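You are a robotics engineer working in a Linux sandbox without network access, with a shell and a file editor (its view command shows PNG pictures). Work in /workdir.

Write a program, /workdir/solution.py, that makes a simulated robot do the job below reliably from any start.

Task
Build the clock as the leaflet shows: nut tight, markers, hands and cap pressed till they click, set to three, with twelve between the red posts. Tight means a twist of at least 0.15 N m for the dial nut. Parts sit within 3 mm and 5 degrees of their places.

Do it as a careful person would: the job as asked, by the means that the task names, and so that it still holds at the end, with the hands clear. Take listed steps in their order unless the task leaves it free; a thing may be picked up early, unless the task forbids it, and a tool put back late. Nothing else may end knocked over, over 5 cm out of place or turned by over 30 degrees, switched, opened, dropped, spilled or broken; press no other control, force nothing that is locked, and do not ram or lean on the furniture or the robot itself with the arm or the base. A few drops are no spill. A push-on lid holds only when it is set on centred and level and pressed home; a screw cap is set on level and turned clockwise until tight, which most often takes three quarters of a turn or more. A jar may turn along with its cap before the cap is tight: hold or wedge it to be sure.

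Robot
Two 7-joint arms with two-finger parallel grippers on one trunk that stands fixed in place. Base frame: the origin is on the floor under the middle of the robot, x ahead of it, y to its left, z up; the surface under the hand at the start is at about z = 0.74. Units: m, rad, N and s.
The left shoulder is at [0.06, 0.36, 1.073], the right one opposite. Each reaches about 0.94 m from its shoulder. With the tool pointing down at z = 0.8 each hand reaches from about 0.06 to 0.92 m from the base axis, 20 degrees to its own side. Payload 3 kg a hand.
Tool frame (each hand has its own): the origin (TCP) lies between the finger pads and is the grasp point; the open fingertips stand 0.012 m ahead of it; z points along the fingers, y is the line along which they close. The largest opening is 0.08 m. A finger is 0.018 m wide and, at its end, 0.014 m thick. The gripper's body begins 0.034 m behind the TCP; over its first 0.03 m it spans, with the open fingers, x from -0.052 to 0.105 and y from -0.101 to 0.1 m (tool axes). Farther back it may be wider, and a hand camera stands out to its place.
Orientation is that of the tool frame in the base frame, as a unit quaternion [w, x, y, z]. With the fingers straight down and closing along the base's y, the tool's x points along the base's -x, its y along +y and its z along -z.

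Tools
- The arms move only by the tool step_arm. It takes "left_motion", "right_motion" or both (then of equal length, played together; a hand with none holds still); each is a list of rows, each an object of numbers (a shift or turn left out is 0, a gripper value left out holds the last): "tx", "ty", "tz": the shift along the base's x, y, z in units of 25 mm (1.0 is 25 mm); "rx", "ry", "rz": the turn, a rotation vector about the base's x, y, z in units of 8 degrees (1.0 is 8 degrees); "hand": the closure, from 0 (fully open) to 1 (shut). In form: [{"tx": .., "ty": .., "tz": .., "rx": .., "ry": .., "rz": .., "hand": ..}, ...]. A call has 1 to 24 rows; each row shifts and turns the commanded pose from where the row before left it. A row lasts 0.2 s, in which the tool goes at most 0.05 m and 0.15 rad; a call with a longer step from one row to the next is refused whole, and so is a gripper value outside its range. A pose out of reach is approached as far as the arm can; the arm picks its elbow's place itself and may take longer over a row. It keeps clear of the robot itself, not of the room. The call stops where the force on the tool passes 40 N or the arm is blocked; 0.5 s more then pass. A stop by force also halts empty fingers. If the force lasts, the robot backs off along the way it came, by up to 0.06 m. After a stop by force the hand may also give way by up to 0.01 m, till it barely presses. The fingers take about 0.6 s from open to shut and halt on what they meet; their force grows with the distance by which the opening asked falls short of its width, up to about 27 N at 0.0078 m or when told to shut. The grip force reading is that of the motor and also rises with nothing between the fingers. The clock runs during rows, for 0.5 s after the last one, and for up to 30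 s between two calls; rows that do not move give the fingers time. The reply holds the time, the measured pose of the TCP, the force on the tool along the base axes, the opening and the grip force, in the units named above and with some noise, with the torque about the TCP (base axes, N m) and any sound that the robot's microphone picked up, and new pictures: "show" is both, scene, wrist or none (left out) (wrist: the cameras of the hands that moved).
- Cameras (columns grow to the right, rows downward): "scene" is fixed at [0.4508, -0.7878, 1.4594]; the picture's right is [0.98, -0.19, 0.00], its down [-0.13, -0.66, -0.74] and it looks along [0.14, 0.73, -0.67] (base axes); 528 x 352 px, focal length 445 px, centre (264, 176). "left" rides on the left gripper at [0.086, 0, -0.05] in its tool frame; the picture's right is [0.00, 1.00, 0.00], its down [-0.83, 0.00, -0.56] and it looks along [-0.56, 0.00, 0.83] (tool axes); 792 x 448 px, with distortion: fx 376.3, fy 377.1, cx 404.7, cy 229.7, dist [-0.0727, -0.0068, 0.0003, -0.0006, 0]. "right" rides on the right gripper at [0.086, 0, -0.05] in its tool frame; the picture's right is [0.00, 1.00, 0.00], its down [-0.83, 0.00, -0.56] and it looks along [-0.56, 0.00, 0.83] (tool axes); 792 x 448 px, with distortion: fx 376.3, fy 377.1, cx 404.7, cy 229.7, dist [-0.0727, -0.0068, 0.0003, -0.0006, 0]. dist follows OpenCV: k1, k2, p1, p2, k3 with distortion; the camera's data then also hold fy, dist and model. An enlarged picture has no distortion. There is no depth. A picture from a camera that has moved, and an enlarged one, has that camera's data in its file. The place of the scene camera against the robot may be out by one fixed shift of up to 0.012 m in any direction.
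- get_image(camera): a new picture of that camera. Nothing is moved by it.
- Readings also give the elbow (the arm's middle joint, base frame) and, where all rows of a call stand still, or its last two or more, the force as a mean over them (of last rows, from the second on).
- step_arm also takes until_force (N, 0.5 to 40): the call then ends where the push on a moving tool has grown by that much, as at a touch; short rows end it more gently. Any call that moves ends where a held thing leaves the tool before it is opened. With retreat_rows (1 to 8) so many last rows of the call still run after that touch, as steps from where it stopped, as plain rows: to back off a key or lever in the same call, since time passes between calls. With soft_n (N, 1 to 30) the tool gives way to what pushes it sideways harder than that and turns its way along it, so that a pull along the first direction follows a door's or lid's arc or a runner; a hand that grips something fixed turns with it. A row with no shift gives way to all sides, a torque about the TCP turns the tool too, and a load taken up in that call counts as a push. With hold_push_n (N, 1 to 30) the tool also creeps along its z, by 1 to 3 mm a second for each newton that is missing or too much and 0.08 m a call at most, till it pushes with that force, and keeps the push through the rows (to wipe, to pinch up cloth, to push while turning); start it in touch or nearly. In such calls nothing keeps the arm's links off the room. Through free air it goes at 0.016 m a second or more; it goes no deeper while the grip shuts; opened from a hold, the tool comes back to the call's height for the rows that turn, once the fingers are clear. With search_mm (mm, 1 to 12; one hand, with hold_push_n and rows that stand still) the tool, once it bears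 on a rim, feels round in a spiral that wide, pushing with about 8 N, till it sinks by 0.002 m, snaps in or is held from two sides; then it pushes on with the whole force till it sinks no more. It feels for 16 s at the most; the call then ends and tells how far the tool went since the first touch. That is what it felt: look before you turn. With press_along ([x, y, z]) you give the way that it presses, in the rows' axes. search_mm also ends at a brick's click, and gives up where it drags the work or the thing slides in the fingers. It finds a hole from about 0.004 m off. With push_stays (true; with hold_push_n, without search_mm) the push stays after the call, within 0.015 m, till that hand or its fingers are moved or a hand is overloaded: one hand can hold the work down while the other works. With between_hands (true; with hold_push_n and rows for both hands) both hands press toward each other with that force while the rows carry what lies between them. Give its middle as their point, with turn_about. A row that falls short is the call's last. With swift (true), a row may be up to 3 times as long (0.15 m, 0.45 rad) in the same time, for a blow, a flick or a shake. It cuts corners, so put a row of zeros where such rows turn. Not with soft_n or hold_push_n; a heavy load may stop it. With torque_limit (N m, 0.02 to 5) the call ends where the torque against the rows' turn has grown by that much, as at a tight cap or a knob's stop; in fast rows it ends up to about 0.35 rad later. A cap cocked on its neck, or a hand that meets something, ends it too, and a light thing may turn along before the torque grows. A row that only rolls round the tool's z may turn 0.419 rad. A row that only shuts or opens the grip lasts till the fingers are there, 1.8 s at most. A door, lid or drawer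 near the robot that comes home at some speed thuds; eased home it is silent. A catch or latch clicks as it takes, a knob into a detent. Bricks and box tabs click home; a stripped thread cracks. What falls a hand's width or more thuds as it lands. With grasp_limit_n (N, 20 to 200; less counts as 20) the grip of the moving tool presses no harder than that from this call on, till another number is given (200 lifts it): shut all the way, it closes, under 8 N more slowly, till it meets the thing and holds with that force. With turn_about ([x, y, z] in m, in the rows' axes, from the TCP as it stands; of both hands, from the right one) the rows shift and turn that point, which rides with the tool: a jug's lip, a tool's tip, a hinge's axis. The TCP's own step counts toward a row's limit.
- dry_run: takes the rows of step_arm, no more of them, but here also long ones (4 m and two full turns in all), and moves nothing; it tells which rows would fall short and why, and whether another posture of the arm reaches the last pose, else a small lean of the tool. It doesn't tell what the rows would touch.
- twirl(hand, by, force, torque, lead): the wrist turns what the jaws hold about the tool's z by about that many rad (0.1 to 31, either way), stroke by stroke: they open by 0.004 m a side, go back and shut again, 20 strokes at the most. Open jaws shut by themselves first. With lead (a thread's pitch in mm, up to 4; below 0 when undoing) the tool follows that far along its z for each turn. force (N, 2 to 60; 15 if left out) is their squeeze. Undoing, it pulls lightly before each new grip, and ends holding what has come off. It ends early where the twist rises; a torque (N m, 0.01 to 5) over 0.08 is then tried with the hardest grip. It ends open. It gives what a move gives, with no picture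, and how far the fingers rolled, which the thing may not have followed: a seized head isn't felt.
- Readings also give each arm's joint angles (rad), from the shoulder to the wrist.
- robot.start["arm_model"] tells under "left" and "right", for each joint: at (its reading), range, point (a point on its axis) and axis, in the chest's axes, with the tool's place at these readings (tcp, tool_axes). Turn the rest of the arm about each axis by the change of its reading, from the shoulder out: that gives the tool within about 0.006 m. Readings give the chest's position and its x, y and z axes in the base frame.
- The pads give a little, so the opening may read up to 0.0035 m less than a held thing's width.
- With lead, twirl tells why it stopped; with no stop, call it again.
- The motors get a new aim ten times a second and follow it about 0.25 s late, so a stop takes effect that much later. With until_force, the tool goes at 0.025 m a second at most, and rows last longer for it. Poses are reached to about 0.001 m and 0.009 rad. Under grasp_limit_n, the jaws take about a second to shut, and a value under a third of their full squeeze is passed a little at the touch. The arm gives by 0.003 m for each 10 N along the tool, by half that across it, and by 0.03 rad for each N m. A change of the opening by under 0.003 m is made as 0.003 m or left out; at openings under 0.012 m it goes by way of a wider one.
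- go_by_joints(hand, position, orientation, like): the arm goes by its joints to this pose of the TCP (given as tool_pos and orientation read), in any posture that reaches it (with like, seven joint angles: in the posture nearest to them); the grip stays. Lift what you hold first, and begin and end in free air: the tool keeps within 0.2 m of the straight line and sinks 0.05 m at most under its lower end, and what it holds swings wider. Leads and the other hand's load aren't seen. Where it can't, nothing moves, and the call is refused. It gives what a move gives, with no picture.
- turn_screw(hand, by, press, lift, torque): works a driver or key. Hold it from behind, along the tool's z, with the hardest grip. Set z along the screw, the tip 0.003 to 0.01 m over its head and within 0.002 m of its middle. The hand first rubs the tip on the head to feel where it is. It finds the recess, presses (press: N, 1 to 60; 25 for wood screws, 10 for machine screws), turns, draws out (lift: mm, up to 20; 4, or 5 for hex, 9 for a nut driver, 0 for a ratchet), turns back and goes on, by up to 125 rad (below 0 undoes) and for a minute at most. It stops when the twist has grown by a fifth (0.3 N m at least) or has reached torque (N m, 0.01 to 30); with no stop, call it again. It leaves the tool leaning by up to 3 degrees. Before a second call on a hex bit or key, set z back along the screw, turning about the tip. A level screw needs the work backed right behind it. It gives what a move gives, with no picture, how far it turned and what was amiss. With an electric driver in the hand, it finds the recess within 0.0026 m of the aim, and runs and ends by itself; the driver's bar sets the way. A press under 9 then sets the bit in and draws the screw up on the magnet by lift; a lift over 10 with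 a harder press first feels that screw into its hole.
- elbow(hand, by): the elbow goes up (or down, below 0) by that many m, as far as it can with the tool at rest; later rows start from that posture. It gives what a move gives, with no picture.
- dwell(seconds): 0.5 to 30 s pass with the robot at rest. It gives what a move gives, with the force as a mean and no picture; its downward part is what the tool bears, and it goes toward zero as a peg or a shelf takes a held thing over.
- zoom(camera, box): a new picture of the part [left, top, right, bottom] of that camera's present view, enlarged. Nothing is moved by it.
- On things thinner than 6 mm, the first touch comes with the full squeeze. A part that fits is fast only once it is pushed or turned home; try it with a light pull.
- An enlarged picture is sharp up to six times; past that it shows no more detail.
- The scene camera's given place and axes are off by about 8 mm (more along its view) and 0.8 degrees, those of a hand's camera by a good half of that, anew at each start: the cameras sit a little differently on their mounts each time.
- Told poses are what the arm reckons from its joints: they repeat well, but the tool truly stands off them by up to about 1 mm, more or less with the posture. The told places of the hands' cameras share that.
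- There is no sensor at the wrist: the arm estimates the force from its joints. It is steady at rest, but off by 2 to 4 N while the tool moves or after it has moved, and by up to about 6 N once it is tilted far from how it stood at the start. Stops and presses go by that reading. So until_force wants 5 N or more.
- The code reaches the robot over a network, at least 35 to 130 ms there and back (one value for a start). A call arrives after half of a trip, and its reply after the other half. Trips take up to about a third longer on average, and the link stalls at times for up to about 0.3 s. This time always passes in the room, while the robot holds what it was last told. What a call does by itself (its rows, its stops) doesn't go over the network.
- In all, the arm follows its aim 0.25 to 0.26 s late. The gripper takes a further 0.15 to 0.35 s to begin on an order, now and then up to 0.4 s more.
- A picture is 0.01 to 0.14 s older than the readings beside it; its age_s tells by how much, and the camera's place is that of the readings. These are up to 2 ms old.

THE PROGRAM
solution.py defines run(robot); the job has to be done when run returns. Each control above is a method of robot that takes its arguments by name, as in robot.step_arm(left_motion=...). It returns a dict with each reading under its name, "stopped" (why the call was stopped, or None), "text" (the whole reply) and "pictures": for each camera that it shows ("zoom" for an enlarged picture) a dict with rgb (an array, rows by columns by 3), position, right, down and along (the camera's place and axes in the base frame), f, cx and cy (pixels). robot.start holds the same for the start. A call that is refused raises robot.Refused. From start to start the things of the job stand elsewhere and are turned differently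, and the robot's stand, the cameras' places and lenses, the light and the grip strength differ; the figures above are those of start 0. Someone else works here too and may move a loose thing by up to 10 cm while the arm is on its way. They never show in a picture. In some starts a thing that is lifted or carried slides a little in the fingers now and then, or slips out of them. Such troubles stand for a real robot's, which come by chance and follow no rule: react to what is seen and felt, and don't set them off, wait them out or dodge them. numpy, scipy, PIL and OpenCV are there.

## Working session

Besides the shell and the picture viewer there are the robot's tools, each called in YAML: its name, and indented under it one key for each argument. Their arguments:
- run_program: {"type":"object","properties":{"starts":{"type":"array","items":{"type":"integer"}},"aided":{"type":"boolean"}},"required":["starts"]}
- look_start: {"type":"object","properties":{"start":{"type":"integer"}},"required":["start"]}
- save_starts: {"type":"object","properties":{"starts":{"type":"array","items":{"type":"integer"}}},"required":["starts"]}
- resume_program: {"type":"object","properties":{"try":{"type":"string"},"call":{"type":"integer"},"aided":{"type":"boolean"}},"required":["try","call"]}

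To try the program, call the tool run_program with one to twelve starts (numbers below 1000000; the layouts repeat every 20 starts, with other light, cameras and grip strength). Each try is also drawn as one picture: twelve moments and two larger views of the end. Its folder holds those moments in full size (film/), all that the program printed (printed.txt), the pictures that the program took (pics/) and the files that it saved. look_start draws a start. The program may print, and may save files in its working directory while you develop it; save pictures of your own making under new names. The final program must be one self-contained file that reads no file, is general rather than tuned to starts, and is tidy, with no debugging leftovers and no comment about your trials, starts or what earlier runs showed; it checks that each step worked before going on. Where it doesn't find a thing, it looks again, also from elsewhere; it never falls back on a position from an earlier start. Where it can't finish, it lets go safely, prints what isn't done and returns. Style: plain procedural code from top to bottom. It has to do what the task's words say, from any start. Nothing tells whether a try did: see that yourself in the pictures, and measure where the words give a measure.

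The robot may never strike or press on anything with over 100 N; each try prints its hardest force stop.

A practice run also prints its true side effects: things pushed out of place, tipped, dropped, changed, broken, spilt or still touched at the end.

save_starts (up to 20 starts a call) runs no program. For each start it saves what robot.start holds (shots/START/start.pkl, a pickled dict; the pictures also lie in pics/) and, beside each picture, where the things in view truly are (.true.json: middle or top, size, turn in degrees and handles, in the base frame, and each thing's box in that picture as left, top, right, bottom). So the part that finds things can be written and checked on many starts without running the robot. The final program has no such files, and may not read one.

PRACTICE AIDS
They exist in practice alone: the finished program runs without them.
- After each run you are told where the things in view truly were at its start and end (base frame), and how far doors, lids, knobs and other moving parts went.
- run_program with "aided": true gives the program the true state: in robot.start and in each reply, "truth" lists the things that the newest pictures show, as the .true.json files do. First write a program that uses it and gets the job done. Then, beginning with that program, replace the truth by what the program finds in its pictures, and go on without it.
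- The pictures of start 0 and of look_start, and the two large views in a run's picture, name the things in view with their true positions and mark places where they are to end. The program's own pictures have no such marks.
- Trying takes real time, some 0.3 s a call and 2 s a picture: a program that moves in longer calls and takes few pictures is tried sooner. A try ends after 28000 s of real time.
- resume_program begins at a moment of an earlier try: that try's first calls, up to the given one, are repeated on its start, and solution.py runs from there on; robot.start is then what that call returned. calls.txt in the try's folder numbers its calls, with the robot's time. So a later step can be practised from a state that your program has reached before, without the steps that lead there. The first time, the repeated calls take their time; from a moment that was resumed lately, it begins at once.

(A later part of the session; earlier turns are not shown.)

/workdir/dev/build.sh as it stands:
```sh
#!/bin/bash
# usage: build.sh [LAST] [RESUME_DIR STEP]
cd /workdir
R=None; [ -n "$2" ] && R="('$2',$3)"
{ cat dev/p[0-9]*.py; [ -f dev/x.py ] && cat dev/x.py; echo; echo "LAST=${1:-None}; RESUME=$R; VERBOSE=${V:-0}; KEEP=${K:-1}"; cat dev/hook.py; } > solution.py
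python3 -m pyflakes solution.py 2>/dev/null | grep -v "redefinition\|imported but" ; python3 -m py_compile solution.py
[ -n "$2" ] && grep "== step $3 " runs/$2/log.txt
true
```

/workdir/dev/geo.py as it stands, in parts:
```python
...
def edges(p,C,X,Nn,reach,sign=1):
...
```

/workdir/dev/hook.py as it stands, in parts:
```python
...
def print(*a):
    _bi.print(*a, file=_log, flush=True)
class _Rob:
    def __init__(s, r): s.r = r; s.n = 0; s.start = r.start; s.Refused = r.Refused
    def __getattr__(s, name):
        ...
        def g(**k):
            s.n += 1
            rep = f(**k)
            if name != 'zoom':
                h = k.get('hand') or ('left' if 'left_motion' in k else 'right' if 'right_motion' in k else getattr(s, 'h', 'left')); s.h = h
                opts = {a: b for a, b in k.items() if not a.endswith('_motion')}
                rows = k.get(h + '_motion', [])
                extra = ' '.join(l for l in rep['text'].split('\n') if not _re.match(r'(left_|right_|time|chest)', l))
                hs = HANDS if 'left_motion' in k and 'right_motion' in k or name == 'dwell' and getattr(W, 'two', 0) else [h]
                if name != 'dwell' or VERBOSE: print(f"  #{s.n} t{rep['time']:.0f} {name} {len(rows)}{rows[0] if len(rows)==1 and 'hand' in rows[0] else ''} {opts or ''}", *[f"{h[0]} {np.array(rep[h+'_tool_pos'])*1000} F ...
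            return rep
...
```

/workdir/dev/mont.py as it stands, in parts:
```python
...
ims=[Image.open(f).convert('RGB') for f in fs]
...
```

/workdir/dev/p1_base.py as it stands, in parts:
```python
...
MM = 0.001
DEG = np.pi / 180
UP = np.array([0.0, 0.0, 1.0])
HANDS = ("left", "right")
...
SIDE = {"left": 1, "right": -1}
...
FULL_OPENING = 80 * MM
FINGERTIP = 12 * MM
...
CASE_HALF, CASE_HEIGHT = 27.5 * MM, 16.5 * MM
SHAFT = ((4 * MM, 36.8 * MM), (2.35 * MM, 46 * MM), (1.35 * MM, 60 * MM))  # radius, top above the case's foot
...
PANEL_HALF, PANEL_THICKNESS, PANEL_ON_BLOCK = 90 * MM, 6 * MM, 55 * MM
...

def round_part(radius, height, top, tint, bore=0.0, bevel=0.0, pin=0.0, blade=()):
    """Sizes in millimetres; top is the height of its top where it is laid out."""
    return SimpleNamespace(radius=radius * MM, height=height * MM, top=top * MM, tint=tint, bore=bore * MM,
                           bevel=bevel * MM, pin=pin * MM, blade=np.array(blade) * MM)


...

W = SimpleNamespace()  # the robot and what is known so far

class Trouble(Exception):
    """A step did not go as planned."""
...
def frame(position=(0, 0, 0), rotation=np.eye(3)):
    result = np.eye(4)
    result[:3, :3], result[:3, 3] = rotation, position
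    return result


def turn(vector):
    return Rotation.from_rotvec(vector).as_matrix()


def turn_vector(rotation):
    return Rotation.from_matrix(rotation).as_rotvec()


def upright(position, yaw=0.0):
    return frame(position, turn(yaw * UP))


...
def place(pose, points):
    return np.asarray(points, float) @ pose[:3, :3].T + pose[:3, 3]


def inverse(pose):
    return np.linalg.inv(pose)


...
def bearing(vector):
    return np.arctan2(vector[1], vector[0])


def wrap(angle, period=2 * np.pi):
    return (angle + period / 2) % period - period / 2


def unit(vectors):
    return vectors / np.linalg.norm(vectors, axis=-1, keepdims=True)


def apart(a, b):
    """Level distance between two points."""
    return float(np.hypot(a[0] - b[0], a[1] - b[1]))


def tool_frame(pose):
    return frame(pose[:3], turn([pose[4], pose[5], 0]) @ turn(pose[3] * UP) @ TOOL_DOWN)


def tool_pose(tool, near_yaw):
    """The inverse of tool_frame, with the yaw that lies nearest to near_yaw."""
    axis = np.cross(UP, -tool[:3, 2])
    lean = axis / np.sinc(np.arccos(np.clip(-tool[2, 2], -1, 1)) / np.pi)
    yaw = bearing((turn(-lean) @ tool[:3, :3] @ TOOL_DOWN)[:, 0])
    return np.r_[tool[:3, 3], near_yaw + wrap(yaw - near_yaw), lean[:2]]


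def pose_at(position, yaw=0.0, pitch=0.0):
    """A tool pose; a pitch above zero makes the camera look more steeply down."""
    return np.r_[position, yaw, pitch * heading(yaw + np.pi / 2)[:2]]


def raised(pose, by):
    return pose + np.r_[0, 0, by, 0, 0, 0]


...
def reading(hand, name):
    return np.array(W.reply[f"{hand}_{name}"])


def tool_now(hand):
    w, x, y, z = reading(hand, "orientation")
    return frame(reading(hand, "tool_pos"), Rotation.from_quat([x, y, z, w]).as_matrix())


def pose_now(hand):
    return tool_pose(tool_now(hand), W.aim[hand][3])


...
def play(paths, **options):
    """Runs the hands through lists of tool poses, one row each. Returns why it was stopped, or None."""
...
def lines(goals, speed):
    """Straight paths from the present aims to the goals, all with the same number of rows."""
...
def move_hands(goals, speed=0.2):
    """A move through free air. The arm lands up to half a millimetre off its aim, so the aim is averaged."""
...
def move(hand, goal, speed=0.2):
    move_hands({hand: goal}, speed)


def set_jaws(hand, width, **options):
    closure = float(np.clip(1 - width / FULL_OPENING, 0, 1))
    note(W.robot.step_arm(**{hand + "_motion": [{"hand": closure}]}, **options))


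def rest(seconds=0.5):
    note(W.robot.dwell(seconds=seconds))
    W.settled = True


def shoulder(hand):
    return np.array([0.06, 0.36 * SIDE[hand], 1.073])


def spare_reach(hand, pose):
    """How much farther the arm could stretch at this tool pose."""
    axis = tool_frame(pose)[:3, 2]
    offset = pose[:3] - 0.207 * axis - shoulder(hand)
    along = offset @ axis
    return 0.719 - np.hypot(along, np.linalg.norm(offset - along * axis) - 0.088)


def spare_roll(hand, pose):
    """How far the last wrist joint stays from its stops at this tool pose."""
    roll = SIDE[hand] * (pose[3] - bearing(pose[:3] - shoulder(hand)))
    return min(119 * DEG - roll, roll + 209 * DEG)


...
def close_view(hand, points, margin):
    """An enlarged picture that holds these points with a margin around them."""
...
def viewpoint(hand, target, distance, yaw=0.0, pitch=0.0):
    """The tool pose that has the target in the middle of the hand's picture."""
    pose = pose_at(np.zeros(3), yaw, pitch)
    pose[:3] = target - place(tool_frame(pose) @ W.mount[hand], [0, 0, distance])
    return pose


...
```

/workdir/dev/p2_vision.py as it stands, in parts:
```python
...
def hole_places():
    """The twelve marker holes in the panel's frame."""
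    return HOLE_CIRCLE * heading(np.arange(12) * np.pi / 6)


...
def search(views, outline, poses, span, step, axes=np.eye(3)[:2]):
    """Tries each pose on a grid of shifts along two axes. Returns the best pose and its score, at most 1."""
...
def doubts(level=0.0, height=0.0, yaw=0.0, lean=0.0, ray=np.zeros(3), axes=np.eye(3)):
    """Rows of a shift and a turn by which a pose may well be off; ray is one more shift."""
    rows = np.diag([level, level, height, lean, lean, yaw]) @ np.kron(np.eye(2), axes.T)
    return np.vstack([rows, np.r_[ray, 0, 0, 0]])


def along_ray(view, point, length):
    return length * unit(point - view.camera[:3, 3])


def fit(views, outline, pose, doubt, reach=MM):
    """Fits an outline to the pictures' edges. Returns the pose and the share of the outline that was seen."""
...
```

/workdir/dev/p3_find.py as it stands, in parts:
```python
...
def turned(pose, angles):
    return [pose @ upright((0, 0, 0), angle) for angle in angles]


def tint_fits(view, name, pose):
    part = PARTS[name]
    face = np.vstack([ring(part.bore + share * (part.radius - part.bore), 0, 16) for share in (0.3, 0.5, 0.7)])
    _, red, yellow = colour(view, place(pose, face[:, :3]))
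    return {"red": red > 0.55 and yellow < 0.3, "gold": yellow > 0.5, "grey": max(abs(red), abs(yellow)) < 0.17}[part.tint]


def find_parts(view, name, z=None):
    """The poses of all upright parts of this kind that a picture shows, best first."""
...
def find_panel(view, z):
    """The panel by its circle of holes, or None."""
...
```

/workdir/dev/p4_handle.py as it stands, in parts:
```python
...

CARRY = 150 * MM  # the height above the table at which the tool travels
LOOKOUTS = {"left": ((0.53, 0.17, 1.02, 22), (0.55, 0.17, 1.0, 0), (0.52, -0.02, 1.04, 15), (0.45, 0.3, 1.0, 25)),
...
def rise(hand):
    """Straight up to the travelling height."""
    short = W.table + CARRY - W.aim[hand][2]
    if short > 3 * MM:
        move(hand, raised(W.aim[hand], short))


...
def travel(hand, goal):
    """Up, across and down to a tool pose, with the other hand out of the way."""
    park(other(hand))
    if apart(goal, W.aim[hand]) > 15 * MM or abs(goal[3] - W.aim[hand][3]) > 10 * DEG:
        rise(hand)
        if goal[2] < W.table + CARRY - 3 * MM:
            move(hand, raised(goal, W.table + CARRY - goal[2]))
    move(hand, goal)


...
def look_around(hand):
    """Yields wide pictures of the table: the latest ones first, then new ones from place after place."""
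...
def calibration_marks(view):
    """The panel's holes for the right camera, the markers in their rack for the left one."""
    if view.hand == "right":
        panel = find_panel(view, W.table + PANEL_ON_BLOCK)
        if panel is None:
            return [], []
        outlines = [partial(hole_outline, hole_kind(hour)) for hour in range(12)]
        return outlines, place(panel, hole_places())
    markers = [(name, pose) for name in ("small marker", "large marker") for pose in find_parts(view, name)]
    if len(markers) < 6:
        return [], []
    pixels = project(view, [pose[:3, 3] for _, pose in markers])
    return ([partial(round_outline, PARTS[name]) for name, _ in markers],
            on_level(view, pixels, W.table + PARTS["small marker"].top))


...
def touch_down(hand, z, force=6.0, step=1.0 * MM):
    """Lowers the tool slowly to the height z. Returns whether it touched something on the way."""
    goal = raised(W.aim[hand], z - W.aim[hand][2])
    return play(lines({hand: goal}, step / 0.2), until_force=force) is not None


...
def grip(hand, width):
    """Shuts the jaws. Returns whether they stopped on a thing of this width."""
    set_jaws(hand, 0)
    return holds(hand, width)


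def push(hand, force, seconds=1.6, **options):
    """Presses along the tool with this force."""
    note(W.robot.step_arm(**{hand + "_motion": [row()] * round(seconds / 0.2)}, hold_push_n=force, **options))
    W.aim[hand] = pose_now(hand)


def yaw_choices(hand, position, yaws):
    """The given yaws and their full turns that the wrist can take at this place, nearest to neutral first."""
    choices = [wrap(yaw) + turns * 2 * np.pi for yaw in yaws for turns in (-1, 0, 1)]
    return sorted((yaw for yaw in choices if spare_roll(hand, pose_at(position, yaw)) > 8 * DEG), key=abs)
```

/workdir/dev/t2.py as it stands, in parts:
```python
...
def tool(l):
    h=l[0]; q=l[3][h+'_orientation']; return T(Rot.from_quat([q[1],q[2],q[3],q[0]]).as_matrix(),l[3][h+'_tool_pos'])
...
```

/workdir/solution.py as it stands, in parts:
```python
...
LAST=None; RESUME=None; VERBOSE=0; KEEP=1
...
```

run_program:
  starts: [0,14,9]

```text
start 0: the program ran to its end; ended at 1 s after 1 calls; force stops 0; side effects: none; picture: runs/008_start0/film.png
truly, at the start (base frame, m): clock cradle middle [0.66, -0.115, 0.772], turned -81.0 degrees; clock movement middle [0.485, -0.291, 0.779], turned 26.0 degrees; rubber washer middle [0.664, 0.209, 0.758], turned -87.0 degrees; poured panel middle [0.685, -0.371, 0.792], turned -92.0 degrees; brass washer middle [0.667, 0.155, 0.757], turned -87.0 degrees; dial nut middle [0.67, 0.1, 0.753], turned -87.0 degrees; large marker middle [0.51, 0.201, 0.761], turned -87.0 degrees; small marker middle [0.554, 0.203, 0.761], turned -87.0 degrees; small marker middle [0.556, 0.157, 0.761], turned -87.0 degrees; large marker middle [0.512, 0.155, 0.761], turned -87.0 degrees; small marker middle [0.558, 0.111, 0.761], turned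 -87.0 degrees; small marker middle [0.561, 0.065, 0.761], turned -87.0 degrees; large marker middle [0.514, 0.109, 0.761], turned -87.0 degrees; small marker middle [0.597, 0.205, 0.761], turned -87.0 degrees; small marker middle [0.6, 0.159, 0.761], turned -87.0 degrees; large marker middle [0.517, 0.063, 0.761], turned -87.0 degrees
truly, at the end (base frame, m): clock cradle middle [0.66, -0.115, 0.772], turned -81.0 degrees; clock movement middle [0.485, -0.291, 0.779], turned 26.0 degrees; rubber washer middle [0.664, 0.209, 0.758], turned -87.0 degrees; poured panel middle [0.685, -0.371, 0.792], turned -92.0 degrees; brass washer middle [0.667, 0.155, 0.757], turned -87.0 degrees; dial nut middle [0.67, 0.1, 0.753], turned -87.0 degrees; large marker middle [0.51, 0.201, 0.761], turned -87.0 degrees; small marker middle [0.554, 0.203, 0.761], turned -87.0 degrees; small marker middle [0.556, 0.157, 0.761], turned -87.0 degrees; large marker middle [0.512, 0.155, 0.761], turned -87.0 degrees; small marker middle [0.558, 0.111, 0.761], turned -87.0 degrees; small marker middle [0.561, 0.065, 0.761], turned -87.0 degrees; large marker middle [0.514, 0.109, 0.761], turned -87.0 degrees; small marker middle [0.597, 0.205, 0.761], turned -87.0 degrees; small marker middle [0.6, 0.159, 0.761], turned -87.0 degrees; large marker middle [0.517, 0.063, 0.761], turned -87.0 degrees
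FAILED ~~~~^^
  File "solution.py", line 217, in rest
    note(W.robot.dwell(seconds=seconds))
         ~~~~~~~~~~~~~^^^^^^^^^^^^^^^^^
  File "solution.py", line 1013, in g
    rows = k.get(h + '_motion', [])
                 ~~^~~~~~~~~~~
TypeError: unsupported operand type(s) for +: 'function' and 'str'

start 14: the program ran to its end; ended at 1 s after 1 calls; force stops 0; side effects: none; picture: runs/008_start14/film.png
truly, at the start (base frame, m): clock cradle middle [0.593, -0.047, 0.772], turned -89.0 degrees; clock movement middle [0.373, -0.304, 0.78], turned -90.0 degrees; rubber washer middle [0.56, 0.264, 0.758], turned -90.0 degrees; poured panel middle [0.584, -0.327, 0.792], turned -89.0 degrees; brass washer middle [0.56, 0.21, 0.757], turned -90.0 degrees; dial nut middle [0.546, 0.164, 0.753], turned 83.0 degrees; large marker middle [0.405, 0.264, 0.761], turned -90.0 degrees; small marker middle [0.449, 0.264, 0.761], turned -90.0 degrees; small marker middle [0.449, 0.218, 0.761], turned -90.0 degrees; large marker middle [0.405, 0.218, 0.761], turned -90.0 degrees; small marker middle [0.449, 0.172, 0.761], turned -90.0 degrees; small marker middle [0.449, 0.126, 0.761], turned -90.0 degrees; large marker middle [0.405, 0.172, 0.761], turned -90.0 degrees; small marker middle [0.493, 0.264, 0.761], turned -90.0 degrees; small marker middle [0.493, 0.218, 0.761], turned -90.0 degrees; large marker middle [0.405, 0.126, 0.761], turned -90.0 degrees
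truly, at the end (base frame, m): clock cradle middle [0.593, -0.047, 0.772], turned -89.0 degrees; clock movement middle [0.373, -0.304, 0.78], turned -90.0 degrees; rubber washer middle [0.56, 0.264, 0.758], turned -90.0 degrees; poured panel middle [0.584, -0.327, 0.792], turned -89.0 degrees; brass washer middle [0.56, 0.21, 0.757], turned -90.0 degrees; dial nut middle [0.546, 0.164, 0.753], turned 83.0 degrees; large marker middle [0.405, 0.264, 0.761], turned -90.0 degrees; small marker middle [0.449, 0.264, 0.761], turned -90.0 degrees; small marker middle [0.449, 0.218, 0.761], turned -90.0 degrees; large marker middle [0.405, 0.218, 0.761], turned -90.0 degrees; small marker middle [0.449, 0.172, 0.761], turned -90.0 degrees; small marker middle [0.449, 0.126, 0.761], turned -90.0 degrees; large marker middle [0.405, 0.172, 0.761], turned -90.0 degrees; small marker middle [0.493, 0.264, 0.761], turned -90.0 degrees; small marker middle [0.493, 0.218, 0.761], turned -90.0 degrees; large marker middle [0.405, 0.126, 0.761], turned -90.0 degrees
FAILED ~~~~^^
  File "solution.py", line 217, in rest
    note(W.robot.dwell(seconds=seconds))
         ~~~~~~~~~~~~~^^^^^^^^^^^^^^^^^
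  File "solution.py", line 1013, in g
    rows = k.get(h + '_motion', [])
                 ~~^~~~~~~~~~~
TypeError: unsupported operand type(s) for +: 'function' and 'str'

start 9: the program ran to its end; ended at 1 s after 1 calls; force stops 0; side effects: none; picture: runs/008_start9/film.png
truly, at the start (base frame, m): clock cradle middle [0.652, -0.119, 0.772], turned 98.0 degrees; clock movement middle [0.535, -0.345, 0.779], turned -95.0 degrees; rubber washer middle [0.671, 0.208, 0.758], turned -93.0 degrees; poured panel middle [0.689, -0.42, 0.792], turned -95.0 degrees; brass washer middle [0.668, 0.154, 0.757], turned -93.0 degrees; dial nut middle [0.665, 0.099, 0.753], turned -93.0 degrees; large marker middle [0.516, 0.215, 0.761], turned -93.0 degrees; small marker middle [0.56, 0.213, 0.761], turned -93.0 degrees; small marker middle [0.558, 0.167, 0.761], turned -93.0 degrees; large marker middle [0.514, 0.169, 0.761], turned -93.0 degrees; small marker middle [0.555, 0.121, 0.761], turned -93.0 degrees; small marker middle [0.553, 0.075, 0.761], turned -93.0 degrees; large marker middle [0.511, 0.123, 0.761], turned -93.0 degrees; small marker middle [0.604, 0.211, 0.761], turned -93.0 degrees; small marker middle [0.602, 0.165, 0.761], turned -93.0 degrees; large marker middle [0.509, 0.077, 0.761], turned -93.0 degrees
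truly, at the end (base frame, m): clock cradle middle [0.652, -0.119, 0.772], turned 98.0 degrees; clock movement middle [0.535, -0.345, 0.779], turned -95.0 degrees; rubber washer middle [0.671, 0.208, 0.758], turned -93.0 degrees; poured panel middle [0.689, -0.42, 0.792], turned -95.0 degrees; brass washer middle [0.668, 0.154, 0.757], turned -93.0 degrees; dial nut middle [0.665, 0.099, 0.753], turned -93.0 degrees; large marker middle [0.516, 0.215, 0.761], turned -93.0 degrees; small marker middle [0.56, 0.213, 0.761], turned -93.0 degrees; small marker middle [0.558, 0.167, 0.761], turned -93.0 degrees; large marker middle [0.514, 0.169, 0.761], turned -93.0 degrees; small marker middle [0.555, 0.121, 0.761], turned -93.0 degrees; small marker middle [0.553, 0.075, 0.761], turned -93.0 degrees; large marker middle [0.511, 0.123, 0.761], turned -93.0 degrees; small marker middle [0.604, 0.211, 0.761], turned -93.0 degrees; small marker middle [0.602, 0.165, 0.761], turned -93.0 degrees; large marker middle [0.509, 0.077, 0.761], turned -93.0 degrees
FAILED ~~~~^^
  File "solution.py", line 217, in rest
    note(W.robot.dwell(seconds=seconds))
         ~~~~~~~~~~~~~^^^^^^^^^^^^^^^^^
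  File "solution.py", line 1013, in g
    rows = k.get(h + '_motion', [])
                 ~~^~~~~~~~~~~
TypeError: unsupported operand type(s) for +: 'function' and 'str'
```

```bash
cd /workdir; sed -i "s/s.r = r; s.n = 0;/s.r = r; s.n = 0; s.h = 'left';/" dev/hook.py; dev/build.sh
```

```text
(no output)
```

run_program:
  starts: [14]

```text
start 14: the program ran to its end; ended at 124 s after 91 calls; force stops 0; side effects: none; picture: runs/009_start14/film.png
truly, at the start (base frame, m): clock cradle middle [0.593, -0.047, 0.772], turned -89.0 degrees; clock movement middle [0.373, -0.304, 0.78], turned -90.0 degrees; rubber washer middle [0.56, 0.264, 0.758], turned -90.0 degrees; poured panel middle [0.584, -0.327, 0.792], turned -89.0 degrees; brass washer middle [0.56, 0.21, 0.757], turned -90.0 degrees; dial nut middle [0.546, 0.164, 0.753], turned 83.0 degrees; large marker middle [0.405, 0.264, 0.761], turned -90.0 degrees; small marker middle [0.449, 0.264, 0.761], turned -90.0 degrees; small marker middle [0.449, 0.218, 0.761], turned -90.0 degrees; large marker middle [0.405, 0.218, 0.761], turned -90.0 degrees; small marker middle [0.449, 0.172, 0.761], turned -90.0 degrees; small marker middle [0.449, 0.126, 0.761], turned -90.0 degrees; large marker middle [0.405, 0.172, 0.761], turned -90.0 degrees; small marker middle [0.493, 0.264, 0.761], turned -90.0 degrees; small marker middle [0.493, 0.218, 0.761], turned -90.0 degrees; large marker middle [0.405, 0.126, 0.761], turned -90.0 degrees
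truly, at the end (base frame, m): clock cradle middle [0.593, -0.047, 0.772], turned -89.0 degrees; clock movement middle [0.603, -0.047, 0.804], turned -89.0 degrees; rubber washer middle [0.56, 0.264, 0.758], turned -90.0 degrees; poured panel middle [0.584, -0.327, 0.792], turned -89.0 degrees; brass washer middle [0.56, 0.21, 0.757], turned -90.0 degrees; dial nut middle [0.546, 0.164, 0.753], turned 83.0 degrees; large marker middle [0.405, 0.264, 0.761], turned -90.0 degrees; small marker middle [0.449, 0.264, 0.761], turned -90.0 degrees; small marker middle [0.449, 0.218, 0.761], turned -90.0 degrees; large marker middle [0.405, 0.218, 0.761], turned -90.0 degrees; small marker middle [0.449, 0.172, 0.761], turned -90.0 degrees; small marker middle [0.449, 0.126, 0.761], turned -90.0 degrees; large marker middle [0.405, 0.172, 0.761], turned -90.0 degrees; small marker middle [0.493, 0.264, 0.761], turned -90.0 degrees; small marker middle [0.493, 0.218, 0.761], turned -90.0 degrees; large marker middle [0.405, 0.126, 0.761], turned -90.0 degrees
```

```bash
cd /workdir; cut -c1-220 runs/009_start14/log.txt | tail -40; ls runs/009_start14; tail -3 runs/009_start14/calls.txt | cut -c1-200
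```

```text
  #12 t14 step_arm 11  l [393.2 212.7 929.1] F[-0. -0. -1.] w79.9 left joints allow a turn about the tool's z of: [4.538, -2.793]
  #15 t17 step_arm 4  l [486.3 178.2 885.1] F[-2. -0. -1.] w79.9 left joints allow a turn about the tool's z of: [3.84, -2.094]
  #18 t21 step_arm 14  l [472.7 158.9 884.1] F[ 0. -0.  0.] w79.9 left joints allow a turn about the tool's z of: [2.967, -2.793]
  #21 t26 step_arm 14  l [488.6 182.7 905.1] F[ 1. -0. -1.] w79.9 left joints allow a turn about the tool's z of: [1.047, -4.538]
== step 1 calibrating the right camera call 23 real 14
  #24 t34 step_arm 24  l [ 339.3  439.6 1020.1] F[ 0. -2. -2.] w79.9 left joints allow a turn about the tool's z of: [4.363, -3.316]
  #25 t36 step_arm 6  r [ 510.  -301.4 1080.8] F[-0. -0.  1.] w79.9 right joints allow a turn about the tool's z of: [1.92, -3.665]
  #31 t42 step_arm 12  r [ 581.9 -310.7  929.1] F[-1. -2.  1.] w79.9 right joints allow a turn about the tool's z of: [1.047, -4.712]
  #34 t46 step_arm 11  r [ 495.9 -318.2  954.4] F[-1. -0.  1.] w79.9 right joints allow a turn about the tool's z of: [1.92, -4.538]
  #37 t50 step_arm 4  r [ 595.6 -319.7  909.1] F[0. 0. 3.] w79.9 right joints allow a turn about the tool's z of: [2.618, -3.665]
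  #40 t55 step_arm 14  r [ 589.2 -295.3  908.1] F[ 0. -0.  1.] w79.9 right joints allow a turn about the tool's z of: [3.84, -2.793]
  #43 t60 step_arm 14  r [ 593.2 -323.2  928.9] F[-1.  0.  1.] w79.9 right joints allow a turn about the tool's z of: [4.712, -1.047]
== step 2 movement call 45 real 29
  #46 t67 step_arm 24  r [ 514.3 -302.  1072.8] F[ 1. -1.  1.] w79.9 right joints allow a turn about the tool's z of: [1.92, -3.491]
  #47 t68 step_arm 1  r [ 510.4 -301.2 1078.7] F[-1. -0.  2.] w79.9 right joints allow a turn about the tool's z of: [1.92, -3.665]
  #53 t72 step_arm 8  r [577.5 -40.8 947.3] F[-1. -0.  1.] w79.9 right joints allow a turn about the tool's z of: [1.745, -4.712]
  #56 t76 step_arm 9  r [ 366.  -289.2  890. ] F[1. 0. 1.] w79.9 right joints allow a turn about the tool's z of: [1.92, -5.411]
  #57 t77 step_arm 1  r [ 365.8 -289.3  882.5] F[-0.  0.  0.] w79.9 right joints allow a turn about the tool's z of: [1.92, -5.411]
  #60 t79 step_arm 1  r [ 366.  -289.2  889.9] F[-1.  1. -0.] w79.9 right joints allow a turn about the tool's z of: [1.92, -5.411]
  #61 t82 step_arm 13  r [ 357.7 -310.2  889.9] F[ 1. -0.  2.] w79.9 right joints allow a turn about the tool's z of: [3.491, -3.84]
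  #62 t83 step_arm 1  r [ 356.6 -310.6  882.9] F[-1. -1.  2.] w79.9 right joints allow a turn about the tool's z of: [3.316, -3.84]
  #65 t87 step_arm 1{'hand': 0.675}  r [ 356.5 -310.6  882.9] F[-1. -1.  2.] w25.9 right joints allow a turn about the tool's z of: [3.316, -3.84]
  #66 t88 step_arm 1  r [ 356.2 -310.8  889.7] F[-1. -0.  0.] w25.9 right joints allow a turn about the tool's z of: [3.491, -3.84]
  #67 t90 step_arm 7  r [ 362.5 -303.9  889.6] F[-1. -0.  0.] w25.9 right joints allow a turn about the tool's z of: [4.189, -2.967]
  #68 t91 step_arm 2  r [ 362.9 -303.9  832.6] F[-1. -0.  2.] w25.9 right joints allow a turn about the tool's z of: [3.491, -2.793]
  #71 t96 step_arm 16 {'until_force': 6.0} r [ 363.1 -303.3  787.8] F[0. 0. 2.] w25.9 right joints allow a turn about the tool's z of: [4.363, -3.142]
  #72 t97 step_arm 1{'hand': 1.0}  r [ 363.3 -303.3  788.1] F[0. 0. 3.] w6.5 right joints allow a turn about the tool's z of: [4.363, -3.142]
  #73 t98 step_arm 4  r [ 362.7 -303.   817.2] F[-0. -0.  1.] w6.5 right joints allow a turn about the tool's z of: [3.316, -2.269]
  #74 t100 step_arm 2  r [ 362.8 -303.7  890. ] F[0. 0. 0.] w6.5 right joints allow a turn about the tool's z of: [4.189, -2.967]
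  #77 t103 step_arm 9  r [594.1 -46.8 890.1] F[-0. -2. -0.] w6.5 right joints allow a turn about the tool's z of: [3.665, -2.618]
  #78 t104 step_arm 2  r [594.5 -47.1 848.9] F[ 0. -0.  1.] w6.5 right joints allow a turn about the tool's z of: [3.665, -3.142]
  #81 t106 step_arm 2  r [593.8 -46.8 823.2] F[ 0. -0.  0.] w6.5 right joints allow a turn about the tool's z of: [3.665, -3.142]
  #82 t110 step_arm 14 {'until_force': 6.0} r [593.7 -46.2 813.8] F[-0. -0.  2.] w6.5 right joints allow a turn about the tool's z of: [3.665, -3.142] stopped in row 14 (right hand): the force on the tool changed by as m
movement down [ 0.07  0.6  -0.3 ]
  #83 t111 step_arm 1{'hand': 0.675}  r [593.7 -46.2 813.7] F[-0.  0.  1.] w26.4 right joints allow a turn about the tool's z of: [3.665, -3.142]
  #84 t112 step_arm 2  r [593.9 -46.7 890.1] F[-0. -2.  1.] w26.4 right joints allow a turn about the tool's z of: [3.665, -2.618]
  #85 t117 step_arm 18  r [588.2 -32.3 907.1] F[ 0.  0. -0.] w26.4 right joints allow a turn about the tool's z of: [1.396, -4.887]
  #88 t121 step_arm 13  r [577.8 -53.5 907.9] F[1. 1. 2.] w26.4 right joints allow a turn about the tool's z of: [2.967, -3.491]
movement [ 0.69 -0.08 -0.41] [-0.33 -0.12 -0.21]
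== step 3 end call 91
calls.txt
ck0.pkl
ck1.pkl
ck2.pkl
ck3.pkl
film
film.png
log.txt
pics
printed.txt
solution.py
v0008.jpg
v0008.pkl
v0011.jpg
v0011.pkl
v0014.jpg
v0014.pkl
v0017.jpg
v0017.pkl
v0020.jpg
v0020.pkl
v0023.jpg
v0023.pkl
v0030.jpg
v0030.pkl
v0033.jpg
v0033.pkl
v0036.jpg
v0036.pkl
v0039.jpg
v0039.pkl
v0042.jpg
v0042.pkl
v0045.jpg
v0045.pkl
v0052.jpg
v0052.pkl
v0055.jpg
v0055.pkl
v0059.jpg
v0059.pkl
v0064.jpg
v0064.pkl
v0070.jpg
v0070.pkl
v0076.jpg
v0076.pkl
v0080.jpg
v0080.pkl
v0087.jpg
v0087.pkl
v0090.jpg
v0090.pkl
89 122.2 s dwell
90 122.3 s zoom
91 124.2 s dwell
```

```bash
cd /workdir; cat dev/mont.py; du -sh runs/009_start14; df -h . | tail -1; nproc; sed -i "s/r'(left_|right_|time|chest)'/r'(left_|right_|time|chest|\\\\w+ joints allow)'/" dev/hook.py; cat > dev/m.py <<'E'
import sys,cv2,numpy as np,glob
# m.py RUN cols width n1 n2 ... (a-b ranges)
run=sys.argv[1]; cols=int(sys.argv[2]); w=int(sys.argv[3]); fs=[]
allf=sorted(glob.glob(f'/workdir/runs/{run}/v*.jpg'))
for a in sys.argv[4:]:
    lo,hi=(a.split('-')+[a])[:2]
    fs+=[f for f in allf if int(lo)<=int(f[-8:-4])<=int(hi)]
h=int(w*.5657); ims=[cv2.resize(cv2.imread(f),(w,h),interpolation=cv2.INTER_AREA) for f in fs]
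while len(ims)%cols: ims.append(0*ims[0])
cv2.imwrite('/workdir/tmp/a.png',np.vstack([np.hstack(ims[i:i+cols]) for i in range(0,len(ims),cols)]))
E
python3 dev/m.py 009_start14 3 520 8 52-55 70-90
```

```text
import sys,glob
from PIL import Image, ImageDraw
# usage: mont.py out cols scale files...
out=sys.argv[1]; cols=int(sys.argv[2]); sc=float(sys.argv[3]); fs=sys.argv[4:]
ims=[Image.open(f).convert('RGB') for f in fs]
w=int(max(i.width for i in ims)*sc); h=int(max(i.height for i in ims)*sc)
im=Image.new('RGB',(w*cols,h*((len(ims)+cols-1)//cols)))
for k,(i,f) in enumerate(zip(ims,fs)):
    j=i.resize((int(i.width*sc),int(i.height*sc)),Image.LANCZOS)
    ImageDraw.Draw(j).text((3,3),f.split('/')[-1],fill=(255,255,0))
    im.paste(j,((k%cols)*w,(k//cols)*h))
im.save(out)
97M	runs/009_start14
/dev/vda        252G  1.9G   80G   3% /
2
```

View /workdir/tmp/a.png

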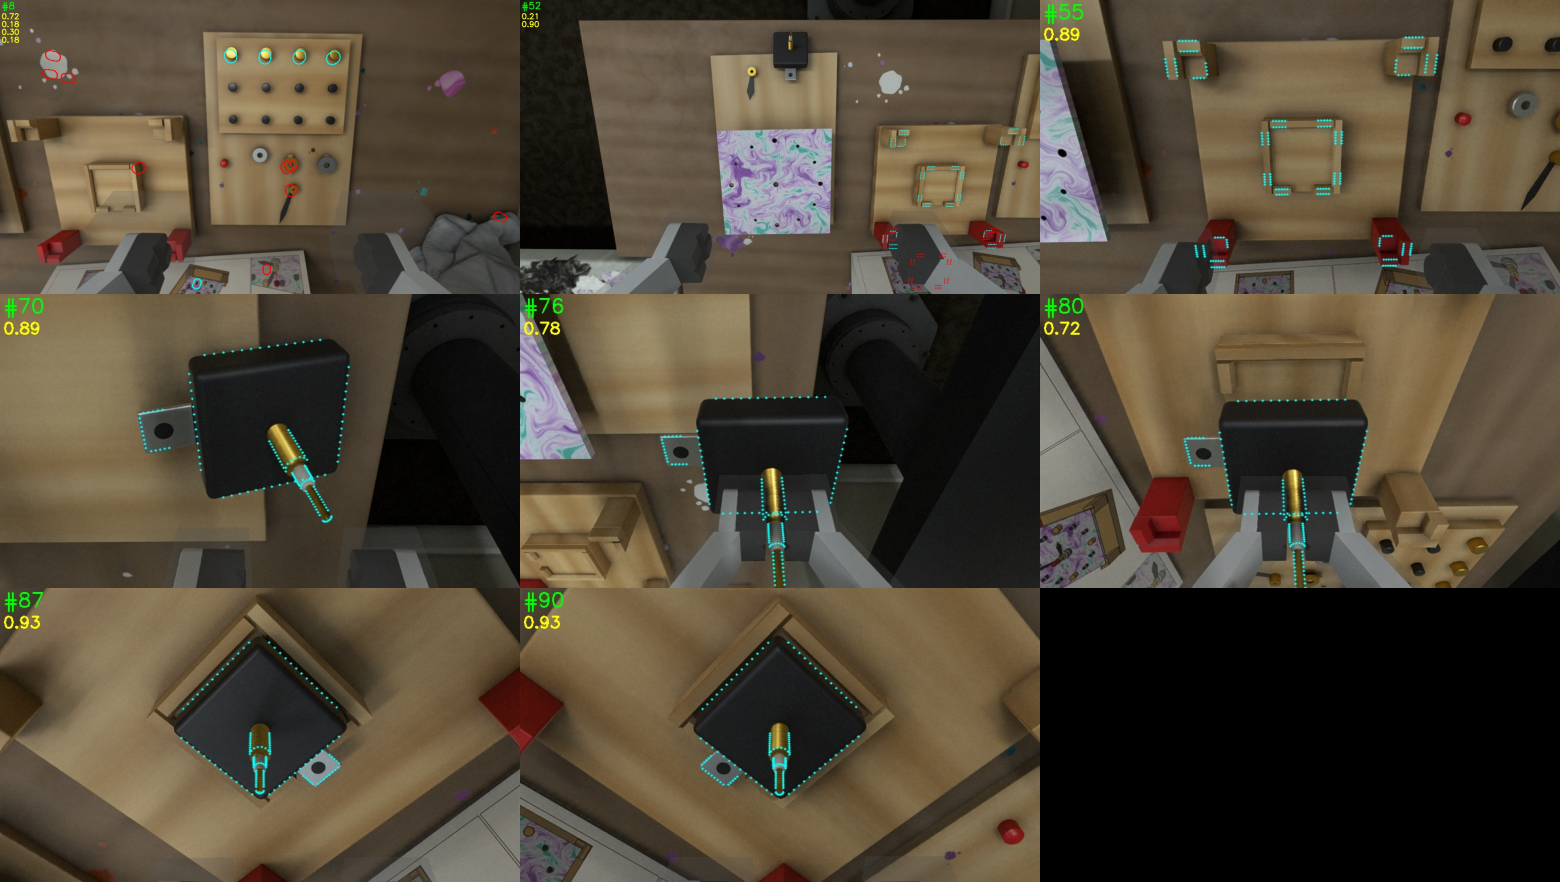

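```bash
cd /workdir; python3 - <<'E'
s=open('dev/p4_handle.py').read()
s=s.replace('''    if len(markers) < 6:
''','''    middle = np.median([pose[:3, 3] for _, pose in markers] or [np.zeros(3)], 0)
    markers = [(name, pose) for name, pose in markers if apart(pose[:3, 3], middle) < 0.13]
    if len(markers) < 6:
''')
s=s.replace('''    if apart(goal, W.aim[hand]) > 15 * MM or abs(goal[3] - W.aim[hand][3]) > 10 * DEG:
''','''    if apart(goal, W.aim[hand]) > 15 * MM or np.abs(goal[3:] - W.aim[hand][3:]).max() > 10 * DEG:
''')
open('dev/p4_handle.py','w').write(s)
s=open('dev/p1_base.py').read()
s=s.replace("CARRY = 150","CARRY = 140")
open('dev/p1_base.py','w').write(s)
E
cat > dev/p6_parts.py <<'E'


# ---------------------------------------------------------------- picking up the round parts

def part_doubts(part, level, height):
    return doubts(level, height, 3 * DEG if len(part.blade) else 0.0)


def measure_part(hand, name, rough, yaw):
    """Comes down over a part, looking at it from two heights. Returns its pose, or None if it is not there."""
    part, pose, views = PARTS[name], rough, []
    outline = partial(round_outline, part)
    size = part.blade[-1][0] if len(part.blade) else part.radius
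    for height, span in ((W.table + CARRY - rough[2, 3], 12 * MM), (FINGERTIP + 22 * MM, 6 * MM)):
        travel(hand, pose_at(pose[:3, 3] + height * UP, yaw))
        views.append(close_view(hand, pose[:3, 3], size + span + 4 * MM))
        pose = search(views[-1:], outline, [pose], span, 0.5 * MM)[0]
        pose, seen = fit(views[-1:], outline, pose, part_doubts(part, MM, 0) + doubts(ray=along_ray(views[-1], pose[:3, 3], 3 * MM)))
        if seen < 0.6:
            return None
    pose, seen = fit(views, outline, pose, part_doubts(part, 2 * MM, 3 * MM), 2 * MM)
    print("   part", name, pose[:3, 3] * 1000, round(seen, 2), [tint_fits(view, name, pose) for view in views])
    return pose if seen > 0.65 and any(tint_fits(view, name, pose) for view in views) else None


def take_part(hand, name, rough, yaw):
    """Picks up a round part by its rim. Returns its pose in the tool's frame, or None."""
    part = PARTS[name]
    set_jaws(hand, 2 * part.radius + 12 * MM)
    pose = measure_part(hand, name, rough, yaw)
    if pose is None:
        return None
    goal = pose_at(pose[:3, 3] + (FINGERTIP - part.grip) * UP, yaw)
    move(hand, raised(goal, part.grip + 4 * MM), 0.1)
    if touch_down(hand, goal[2], step=1.5 * MM) or not grip(hand, 2 * part.radius):
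        return None
    rest()
    held = inverse(tool_now(hand)) @ pose
    print("   grip", held[:3, 3] * 1000)
    held[1, 3] = 0
    move(hand, raised(W.aim[hand], 15 * MM), 0.03)
    rise(hand)
    return held


def part_in_hand(view, name, held):
    """Measures again how a part sits in the jaws; None if it is not there."""
    part = PARTS[name]
    outline = partial(round_outline, part)
    axes = view.tool[:3, :3]
    pose = search([view], outline, [view.tool @ held], 3 * MM, 0.3 * MM, axes.T[:2])[0]
    doubt = np.vstack([doubts(2 * MM, 0.3 * MM, 3 * DEG * bool(len(part.blade)), axes=axes), np.r_[0, 0, 0, 2 * DEG * axes[:, 1]]])
    pose, seen = fit([view], outline, pose, doubt, 0.7 * MM)
    again = inverse(view.tool) @ pose
    print("   held", again[:3, 3] * 1000, "was", held[:3, 3] * 1000, turn_vector(again[:3, :3] @ held[:3, :3].T) / DEG, round(seen, 2))
    return again if seen > 0.55 else None


def fetch(hand, name, yaw=0.0):
    for view in look_around(hand):
        for rough in find_parts(view, name):
            held = take_part(hand, name, rough, yaw)
            if held is not None:
                return held
    raise Trouble(f"the {name} was not found")


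# ---------------------------------------------------------------- putting parts on the shaft

def shaft_point(height):
    return place(W.movement, [0, 0, height])


def over_shaft(hand, name, held, yaw, covered):
    """Brings a held part just over the shaft's tip, measuring both. Returns the tool pose that has its foot at the tip."""
    part, views = PARTS[name], []
    outline = partial(shaft_outline, above=covered)
    foot = place(held, [0, 0, -part.height])
    side = yaw_choices(hand, W.movement[:3, 3], [yaw - 75 * DEG, yaw + 75 * DEG])
    for look in (min(side, key=lambda choice: abs(choice - yaw) + 0.1 * abs(choice)), yaw):
        goal = pose_at(shaft_point(SHAFT[-1][1]) + (foot[2] + 12 * MM) * UP, look)
        if views:
            move(hand, goal)
        else:
            travel(hand, goal)
        views.append(close_view(hand, [shaft_point(covered), place(tool_now(hand), held[:3, 3])], part.radius + 6 * MM))
    held = part_in_hand(views[-1], name, held)
    pose = search(views, outline, [upright(W.movement[:3, 3], bearing(W.movement[:, 0]))], 4 * MM, 0.4 * MM)[0]
    pose, seen = fit(views, outline, pose, doubts(MM, 0.3 * MM), 0.6 * MM)
    print("   shaft", pose[:3, 3] * 1000, (pose - W.movement)[:3, 3] * 1000, round(seen, 2))
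    W.movement = pose
    goal = pose_at(np.zeros(3), yaw)
    goal[:3] = shaft_point(SHAFT[-1][1]) - place(tool_frame(goal) @ held, [0, 0, -part.height])
    move(hand, raised(goal, 3 * MM), 0.05)
    return goal


def fit_washer(name, seat, covered):
    hand = "left"
    held = fetch(hand, name)
    goal = over_shaft(hand, name, held, 0.0, covered)
    z = goal[2] - SHAFT[-1][1] + seat
    touch_down(hand, z - 3 * MM, step=1.5 * MM)
    print("   down", (pose_now(hand) - raised(goal, z - goal[2]))[:3] * 1000)
    if pose_now(hand)[2] > z + 4 * MM:
        push(hand, 8, search_mm=3)
        touch_down(hand, z - 3 * MM, step=1.5 * MM)
        print("   down", (pose_now(hand) - raised(goal, z - goal[2]))[:3] * 1000)
    set_jaws(hand, 2 * PARTS[name].radius + 10 * MM)
    rise(hand)
    close_view(hand, shaft_point(seat), 30 * MM)
E
cat > dev/p7_panel.py <<'E'


# ---------------------------------------------------------------- the panel
# It is too wide for one pair of jaws and too low to be pinched by its faces, so it is carried between the
# shut left fingers and the two open right fingers, which lean so that their tips reach under its edges.

def square(pose):
    """The same square thing with its x axis toward the side that faces most nearly forward."""
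    yaw = bearing(pose[:, 0])
    return pose @ upright((0, 0, 0), wrap(yaw, np.pi / 2) - yaw)


def measure_panel(hand, rough):
    travel(hand, viewpoint(hand, rough[:3, 3], 0.24, 0.0, 15 * DEG))
    view = close_view(hand, place(rough, hole_places()), 35 * MM)
    pose = search([view], panel_outline, turned(rough, np.arange(-4, 5) * DEG), 10 * MM, MM)[0]
    pose, seen = fit([view], panel_outline, pose, doubts(2 * MM, MM, 2 * DEG, 0.5 * DEG))
    print("   panel", pose[:3, 3] * 1000, turn_vector(pose[:3, :3]) / DEG, round(seen, 2))
    return square(pose) if seen > 0.6 else None


def panel_grips(panel):
    """For each hand, the tool pose at which its fingers just touch the panel's lower edge."""
    grips = {}
    for hand, x in (("left", -38 * MM), ("right", -12 * MM)):
        edge = place(panel, [x, SIDE[hand] * PANEL_HALF, -PANEL_THICKNESS])
        if hand == "left":
            pose = pose_at(edge, bearing(edge - shoulder(hand)) - 170 * DEG, 22 * DEG)
            touch = [8.5 * MM, 12 * MM, 9 * MM]
        else:
            pose = pose_at(edge, bearing(panel[:, 0]) + 90 * DEG, -10 * DEG)
            touch = [-9 * MM, 0, 7 * MM]
        pose[:3] -= tool_frame(pose)[:3, :3] @ touch
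        grips[hand] = pose
    return grips


def shifted(pose, shift):
    return pose + np.r_[shift, 0, 0, 0]


def drag_panel(panel, shift):
    """Slides the panel on its block with the two right fingertips."""
    hand = "right"
    set_jaws(hand, 20 * MM)
    start = pose_at(panel[:3, 3] + FINGERTIP * UP)
    travel(hand, raised(start, 6 * MM))
    touch_down(hand, start[2] - 5 * MM)
    play(lines({hand: shifted(W.aim[hand], shift)}, 0.02))
    move(hand, raised(pose_now(hand), 30 * MM))


def carry(panel, goal, speed):
    """Moves both hands as one, so that the panel between them goes from one pose to another."""
    change = np.r_[goal[:3, 3] - panel[:3, 3], turn_vector(goal[:3, :3] @ panel[:3, :3].T)]
    steps = int(np.ceil(max(1, (np.linalg.norm(change[:3]) + 0.15 * np.linalg.norm(change[3:])) / (0.2 * speed))))
    moves = [frame(panel[:3, 3] + share * change[:3], turn(share * change[3:]) @ panel[:3, :3]) @ inverse(panel)
             for share in np.arange(1, steps + 1) / steps]
    stopped = play({hand: [tool_pose(step @ tool_frame(W.aim[hand]), W.aim[hand][3]) for step in moves] for hand in HANDS})
    if stopped:
        raise Trouble(f"carrying the panel was stopped: {stopped}")
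    rest()


def panel_in_hands(guess):
    """The carried panel's pose as the left camera sees it, or None."""
    view = close_view("left", place(guess, hole_places()), 20 * MM)
    pose = search([view], panel_outline, turned(guess, np.arange(-4, 5) * DEG), 8 * MM, 0.5 * MM)[0]
    pose, seen = fit([view], panel_outline, pose, doubts(2 * MM, 3 * MM, 2 * DEG, 1.5 * DEG), 1.5 * MM)
    print("   carried", pose[:3, 3] * 1000, (pose - guess)[:3, 3] * 1000, turn_vector(pose[:3, :3]) / DEG, round(seen, 2))
    return pose


def forces():
    return {hand: reading(hand, "contact_force") for hand in HANDS}


def seat_panel():
    views = []
    for yaw in (-45, 45):
        travel("left", viewpoint("left", shaft_point(40 * MM), 0.17, yaw * DEG, 0.0))
        views.append(close_view("left", shaft_point(40 * MM), 30 * MM))
    outline = partial(shaft_outline, above=22 * MM)
    pose = search(views, outline, [W.movement], 4 * MM, 0.4 * MM)[0]
    W.movement, seen = fit(views, outline, pose, doubts(MM, 0.3 * MM), 0.6 * MM)
    print("   shaft", W.movement[:3, 3] * 1000, seen)
    for view in look_around("right"):
        rough = find_panel(view, W.table + PANEL_ON_BLOCK)
        panel = None if rough is None else measure_panel("right", rough)
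        if panel is not None:
            break
    short = 30 * MM - spare_reach("left", panel_grips(panel)["left"])
    print("   short", short)
    if short > 5 * MM:
        drag_panel(panel, panel[:3, :3] @ np.array([-1, 1, 0]) * min(0.75 * short, 40 * MM))
        panel = measure_panel("right", frame(panel[:3, :3] @ np.array([-1, 1, 0]) * min(0.75 * short, 40 * MM)) @ panel)
    W.two = True
    grips = panel_grips(panel)
    print("   spare", [(spare_reach(h, grips[h]), spare_roll(h, grips[h]) / DEG) for h in HANDS])
    inward = unit(np.r_[(grips["right"] - grips["left"])[:2], 0])
    wide = {hand: shifted(grips[hand], -SIDE[hand] * 7 * MM * inward) for hand in HANDS}
    set_jaws("left", 0)
    set_jaws("right", FULL_OPENING)
    rise("right")
    move("right", raised(wide["right"], 0.1))
    move("left", np.r_[W.aim["left"][:3], wide["left"][3], 0, 0])
    move("left", raised(wide["left"], 0.1))
    move_hands({hand: raised(wide[hand], 20 * MM) for hand in HANDS}, 0.1)
    panel_in_hands(panel)
    for hand in HANDS:
        if touch_down(hand, wide[hand][2], 8, step=2 * MM):
            raise Trouble("touched")
    rest()
    free = forces()
    play(lines({hand: grips[hand] for hand in HANDS}, 0.02))
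    for _ in range(12):
        rest()
        squeeze = [-SIDE[hand] * (forces()[hand] - free[hand]) @ inward for hand in HANDS]
        print("   squeeze", np.array(squeeze))
        if np.mean(squeeze) > 15:
            break
        play({hand: [shifted(W.aim[hand], SIDE[hand] * 0.8 * MM * inward)] for hand in HANDS})
    panel = panel_in_hands(panel)
    high = W.movement[2, 3] + SHAFT[-1][1] + PANEL_THICKNESS + 15 * MM
    goal = frame((high - panel[2, 3]) * UP) @ panel
    carry(panel, goal, 0.03)
    panel = panel_in_hands(goal)
    goal = upright(np.r_[W.movement[:2, 3], high], bearing(square(W.cradle)[:, 0]))
    carry(panel, goal, 0.06)
    panel = panel_in_hands(goal)
    for bottom in (SHAFT[-1][1] + 3 * MM, SHAFT[0][1] + 2 * MM, SHAFT[0][1] - 3 * MM, 27 * MM, 22 * MM):
        goal[2, 3] = W.movement[2, 3] + bottom + PANEL_THICKNESS
        carry(panel, goal, 0.015)
        panel = panel_in_hands(goal)
        print("   forces", [forces()[hand] - free[hand] for hand in HANDS])
    play(lines({hand: shifted(W.aim[hand], -SIDE[hand] * 10 * MM * inward) for hand in HANDS}, 0.01))
    for hand in HANDS:
        W.aim[hand] = pose_now(hand)
    move_hands({hand: raised(W.aim[hand], 0.11) for hand in HANDS}, 0.1)
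    W.two = False
    W.panel = measure_panel("right", goal)
E
python3 - <<'E'
s=open('/workdir/dev/p1_base.py').read()
a=s.index("def round_part"); b=s.index("W = SimpleNamespace()")
s=s[:a]+'''def round_part(radius, height, top, grip, tint, bore=0.0, bevel=0.0, pin=0.0, blade=()):
    """Sizes in millimetres. top is the height of its top where it is laid out, grip how far the fingertips reach below that."""
    return SimpleNamespace(radius=radius * MM, height=height * MM, top=top * MM, grip=grip * MM, tint=tint,
                           bore=bore * MM, bevel=bevel * MM, pin=pin * MM, blade=np.array(blade) * MM)


PARTS = {
    "rubber washer": round_part(13, 4, 20, 4.5, "grey", bore=4.4),
    "brass washer": round_part(11, 2, 18, 3.2, "gold", bore=4.4),
    "dial nut": round_part(11, 9, 18, 7, "grey", bore=4.3, bevel=0.7),
    "large marker": round_part(8, 9, 28, 7, "gold", bevel=0.8, pin=5),
    "small marker": round_part(6, 9, 28, 7, "grey", bevel=0.8, pin=5),
    "hour hand": round_part(7, 8, 17, 6, "gold", bore=2.6, blade=((12, 3.8), (33, 6.5), (46, 0.3))),
    "minute hand": round_part(7, 8, 17, 6, "gold", bore=1.6, blade=((12, 3), (48, 4.5), (66, 0.3))),
    "cap": round_part(6, 9, 18, 7, "red"),
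}

'''+s[b:]
open('/workdir/dev/p1_base.py','w').write(s)
E
cat > dev/p9_run.py <<'E'


STEPS = [("calibrating the left camera", partial(calibrate, "left")),
         ("calibrating the right camera", partial(calibrate, "right")),
         ("movement", seat_movement),
         ("rubber washer", partial(fit_washer, "rubber washer", CASE_HEIGHT, CASE_HEIGHT)),
         ("panel", seat_panel),
         ("brass washer", partial(fit_washer, "brass washer", 26 * MM, 26 * MM))]
E
dev/build.sh 5 009_start14 3
```

```text
== step 3 end call 91
```

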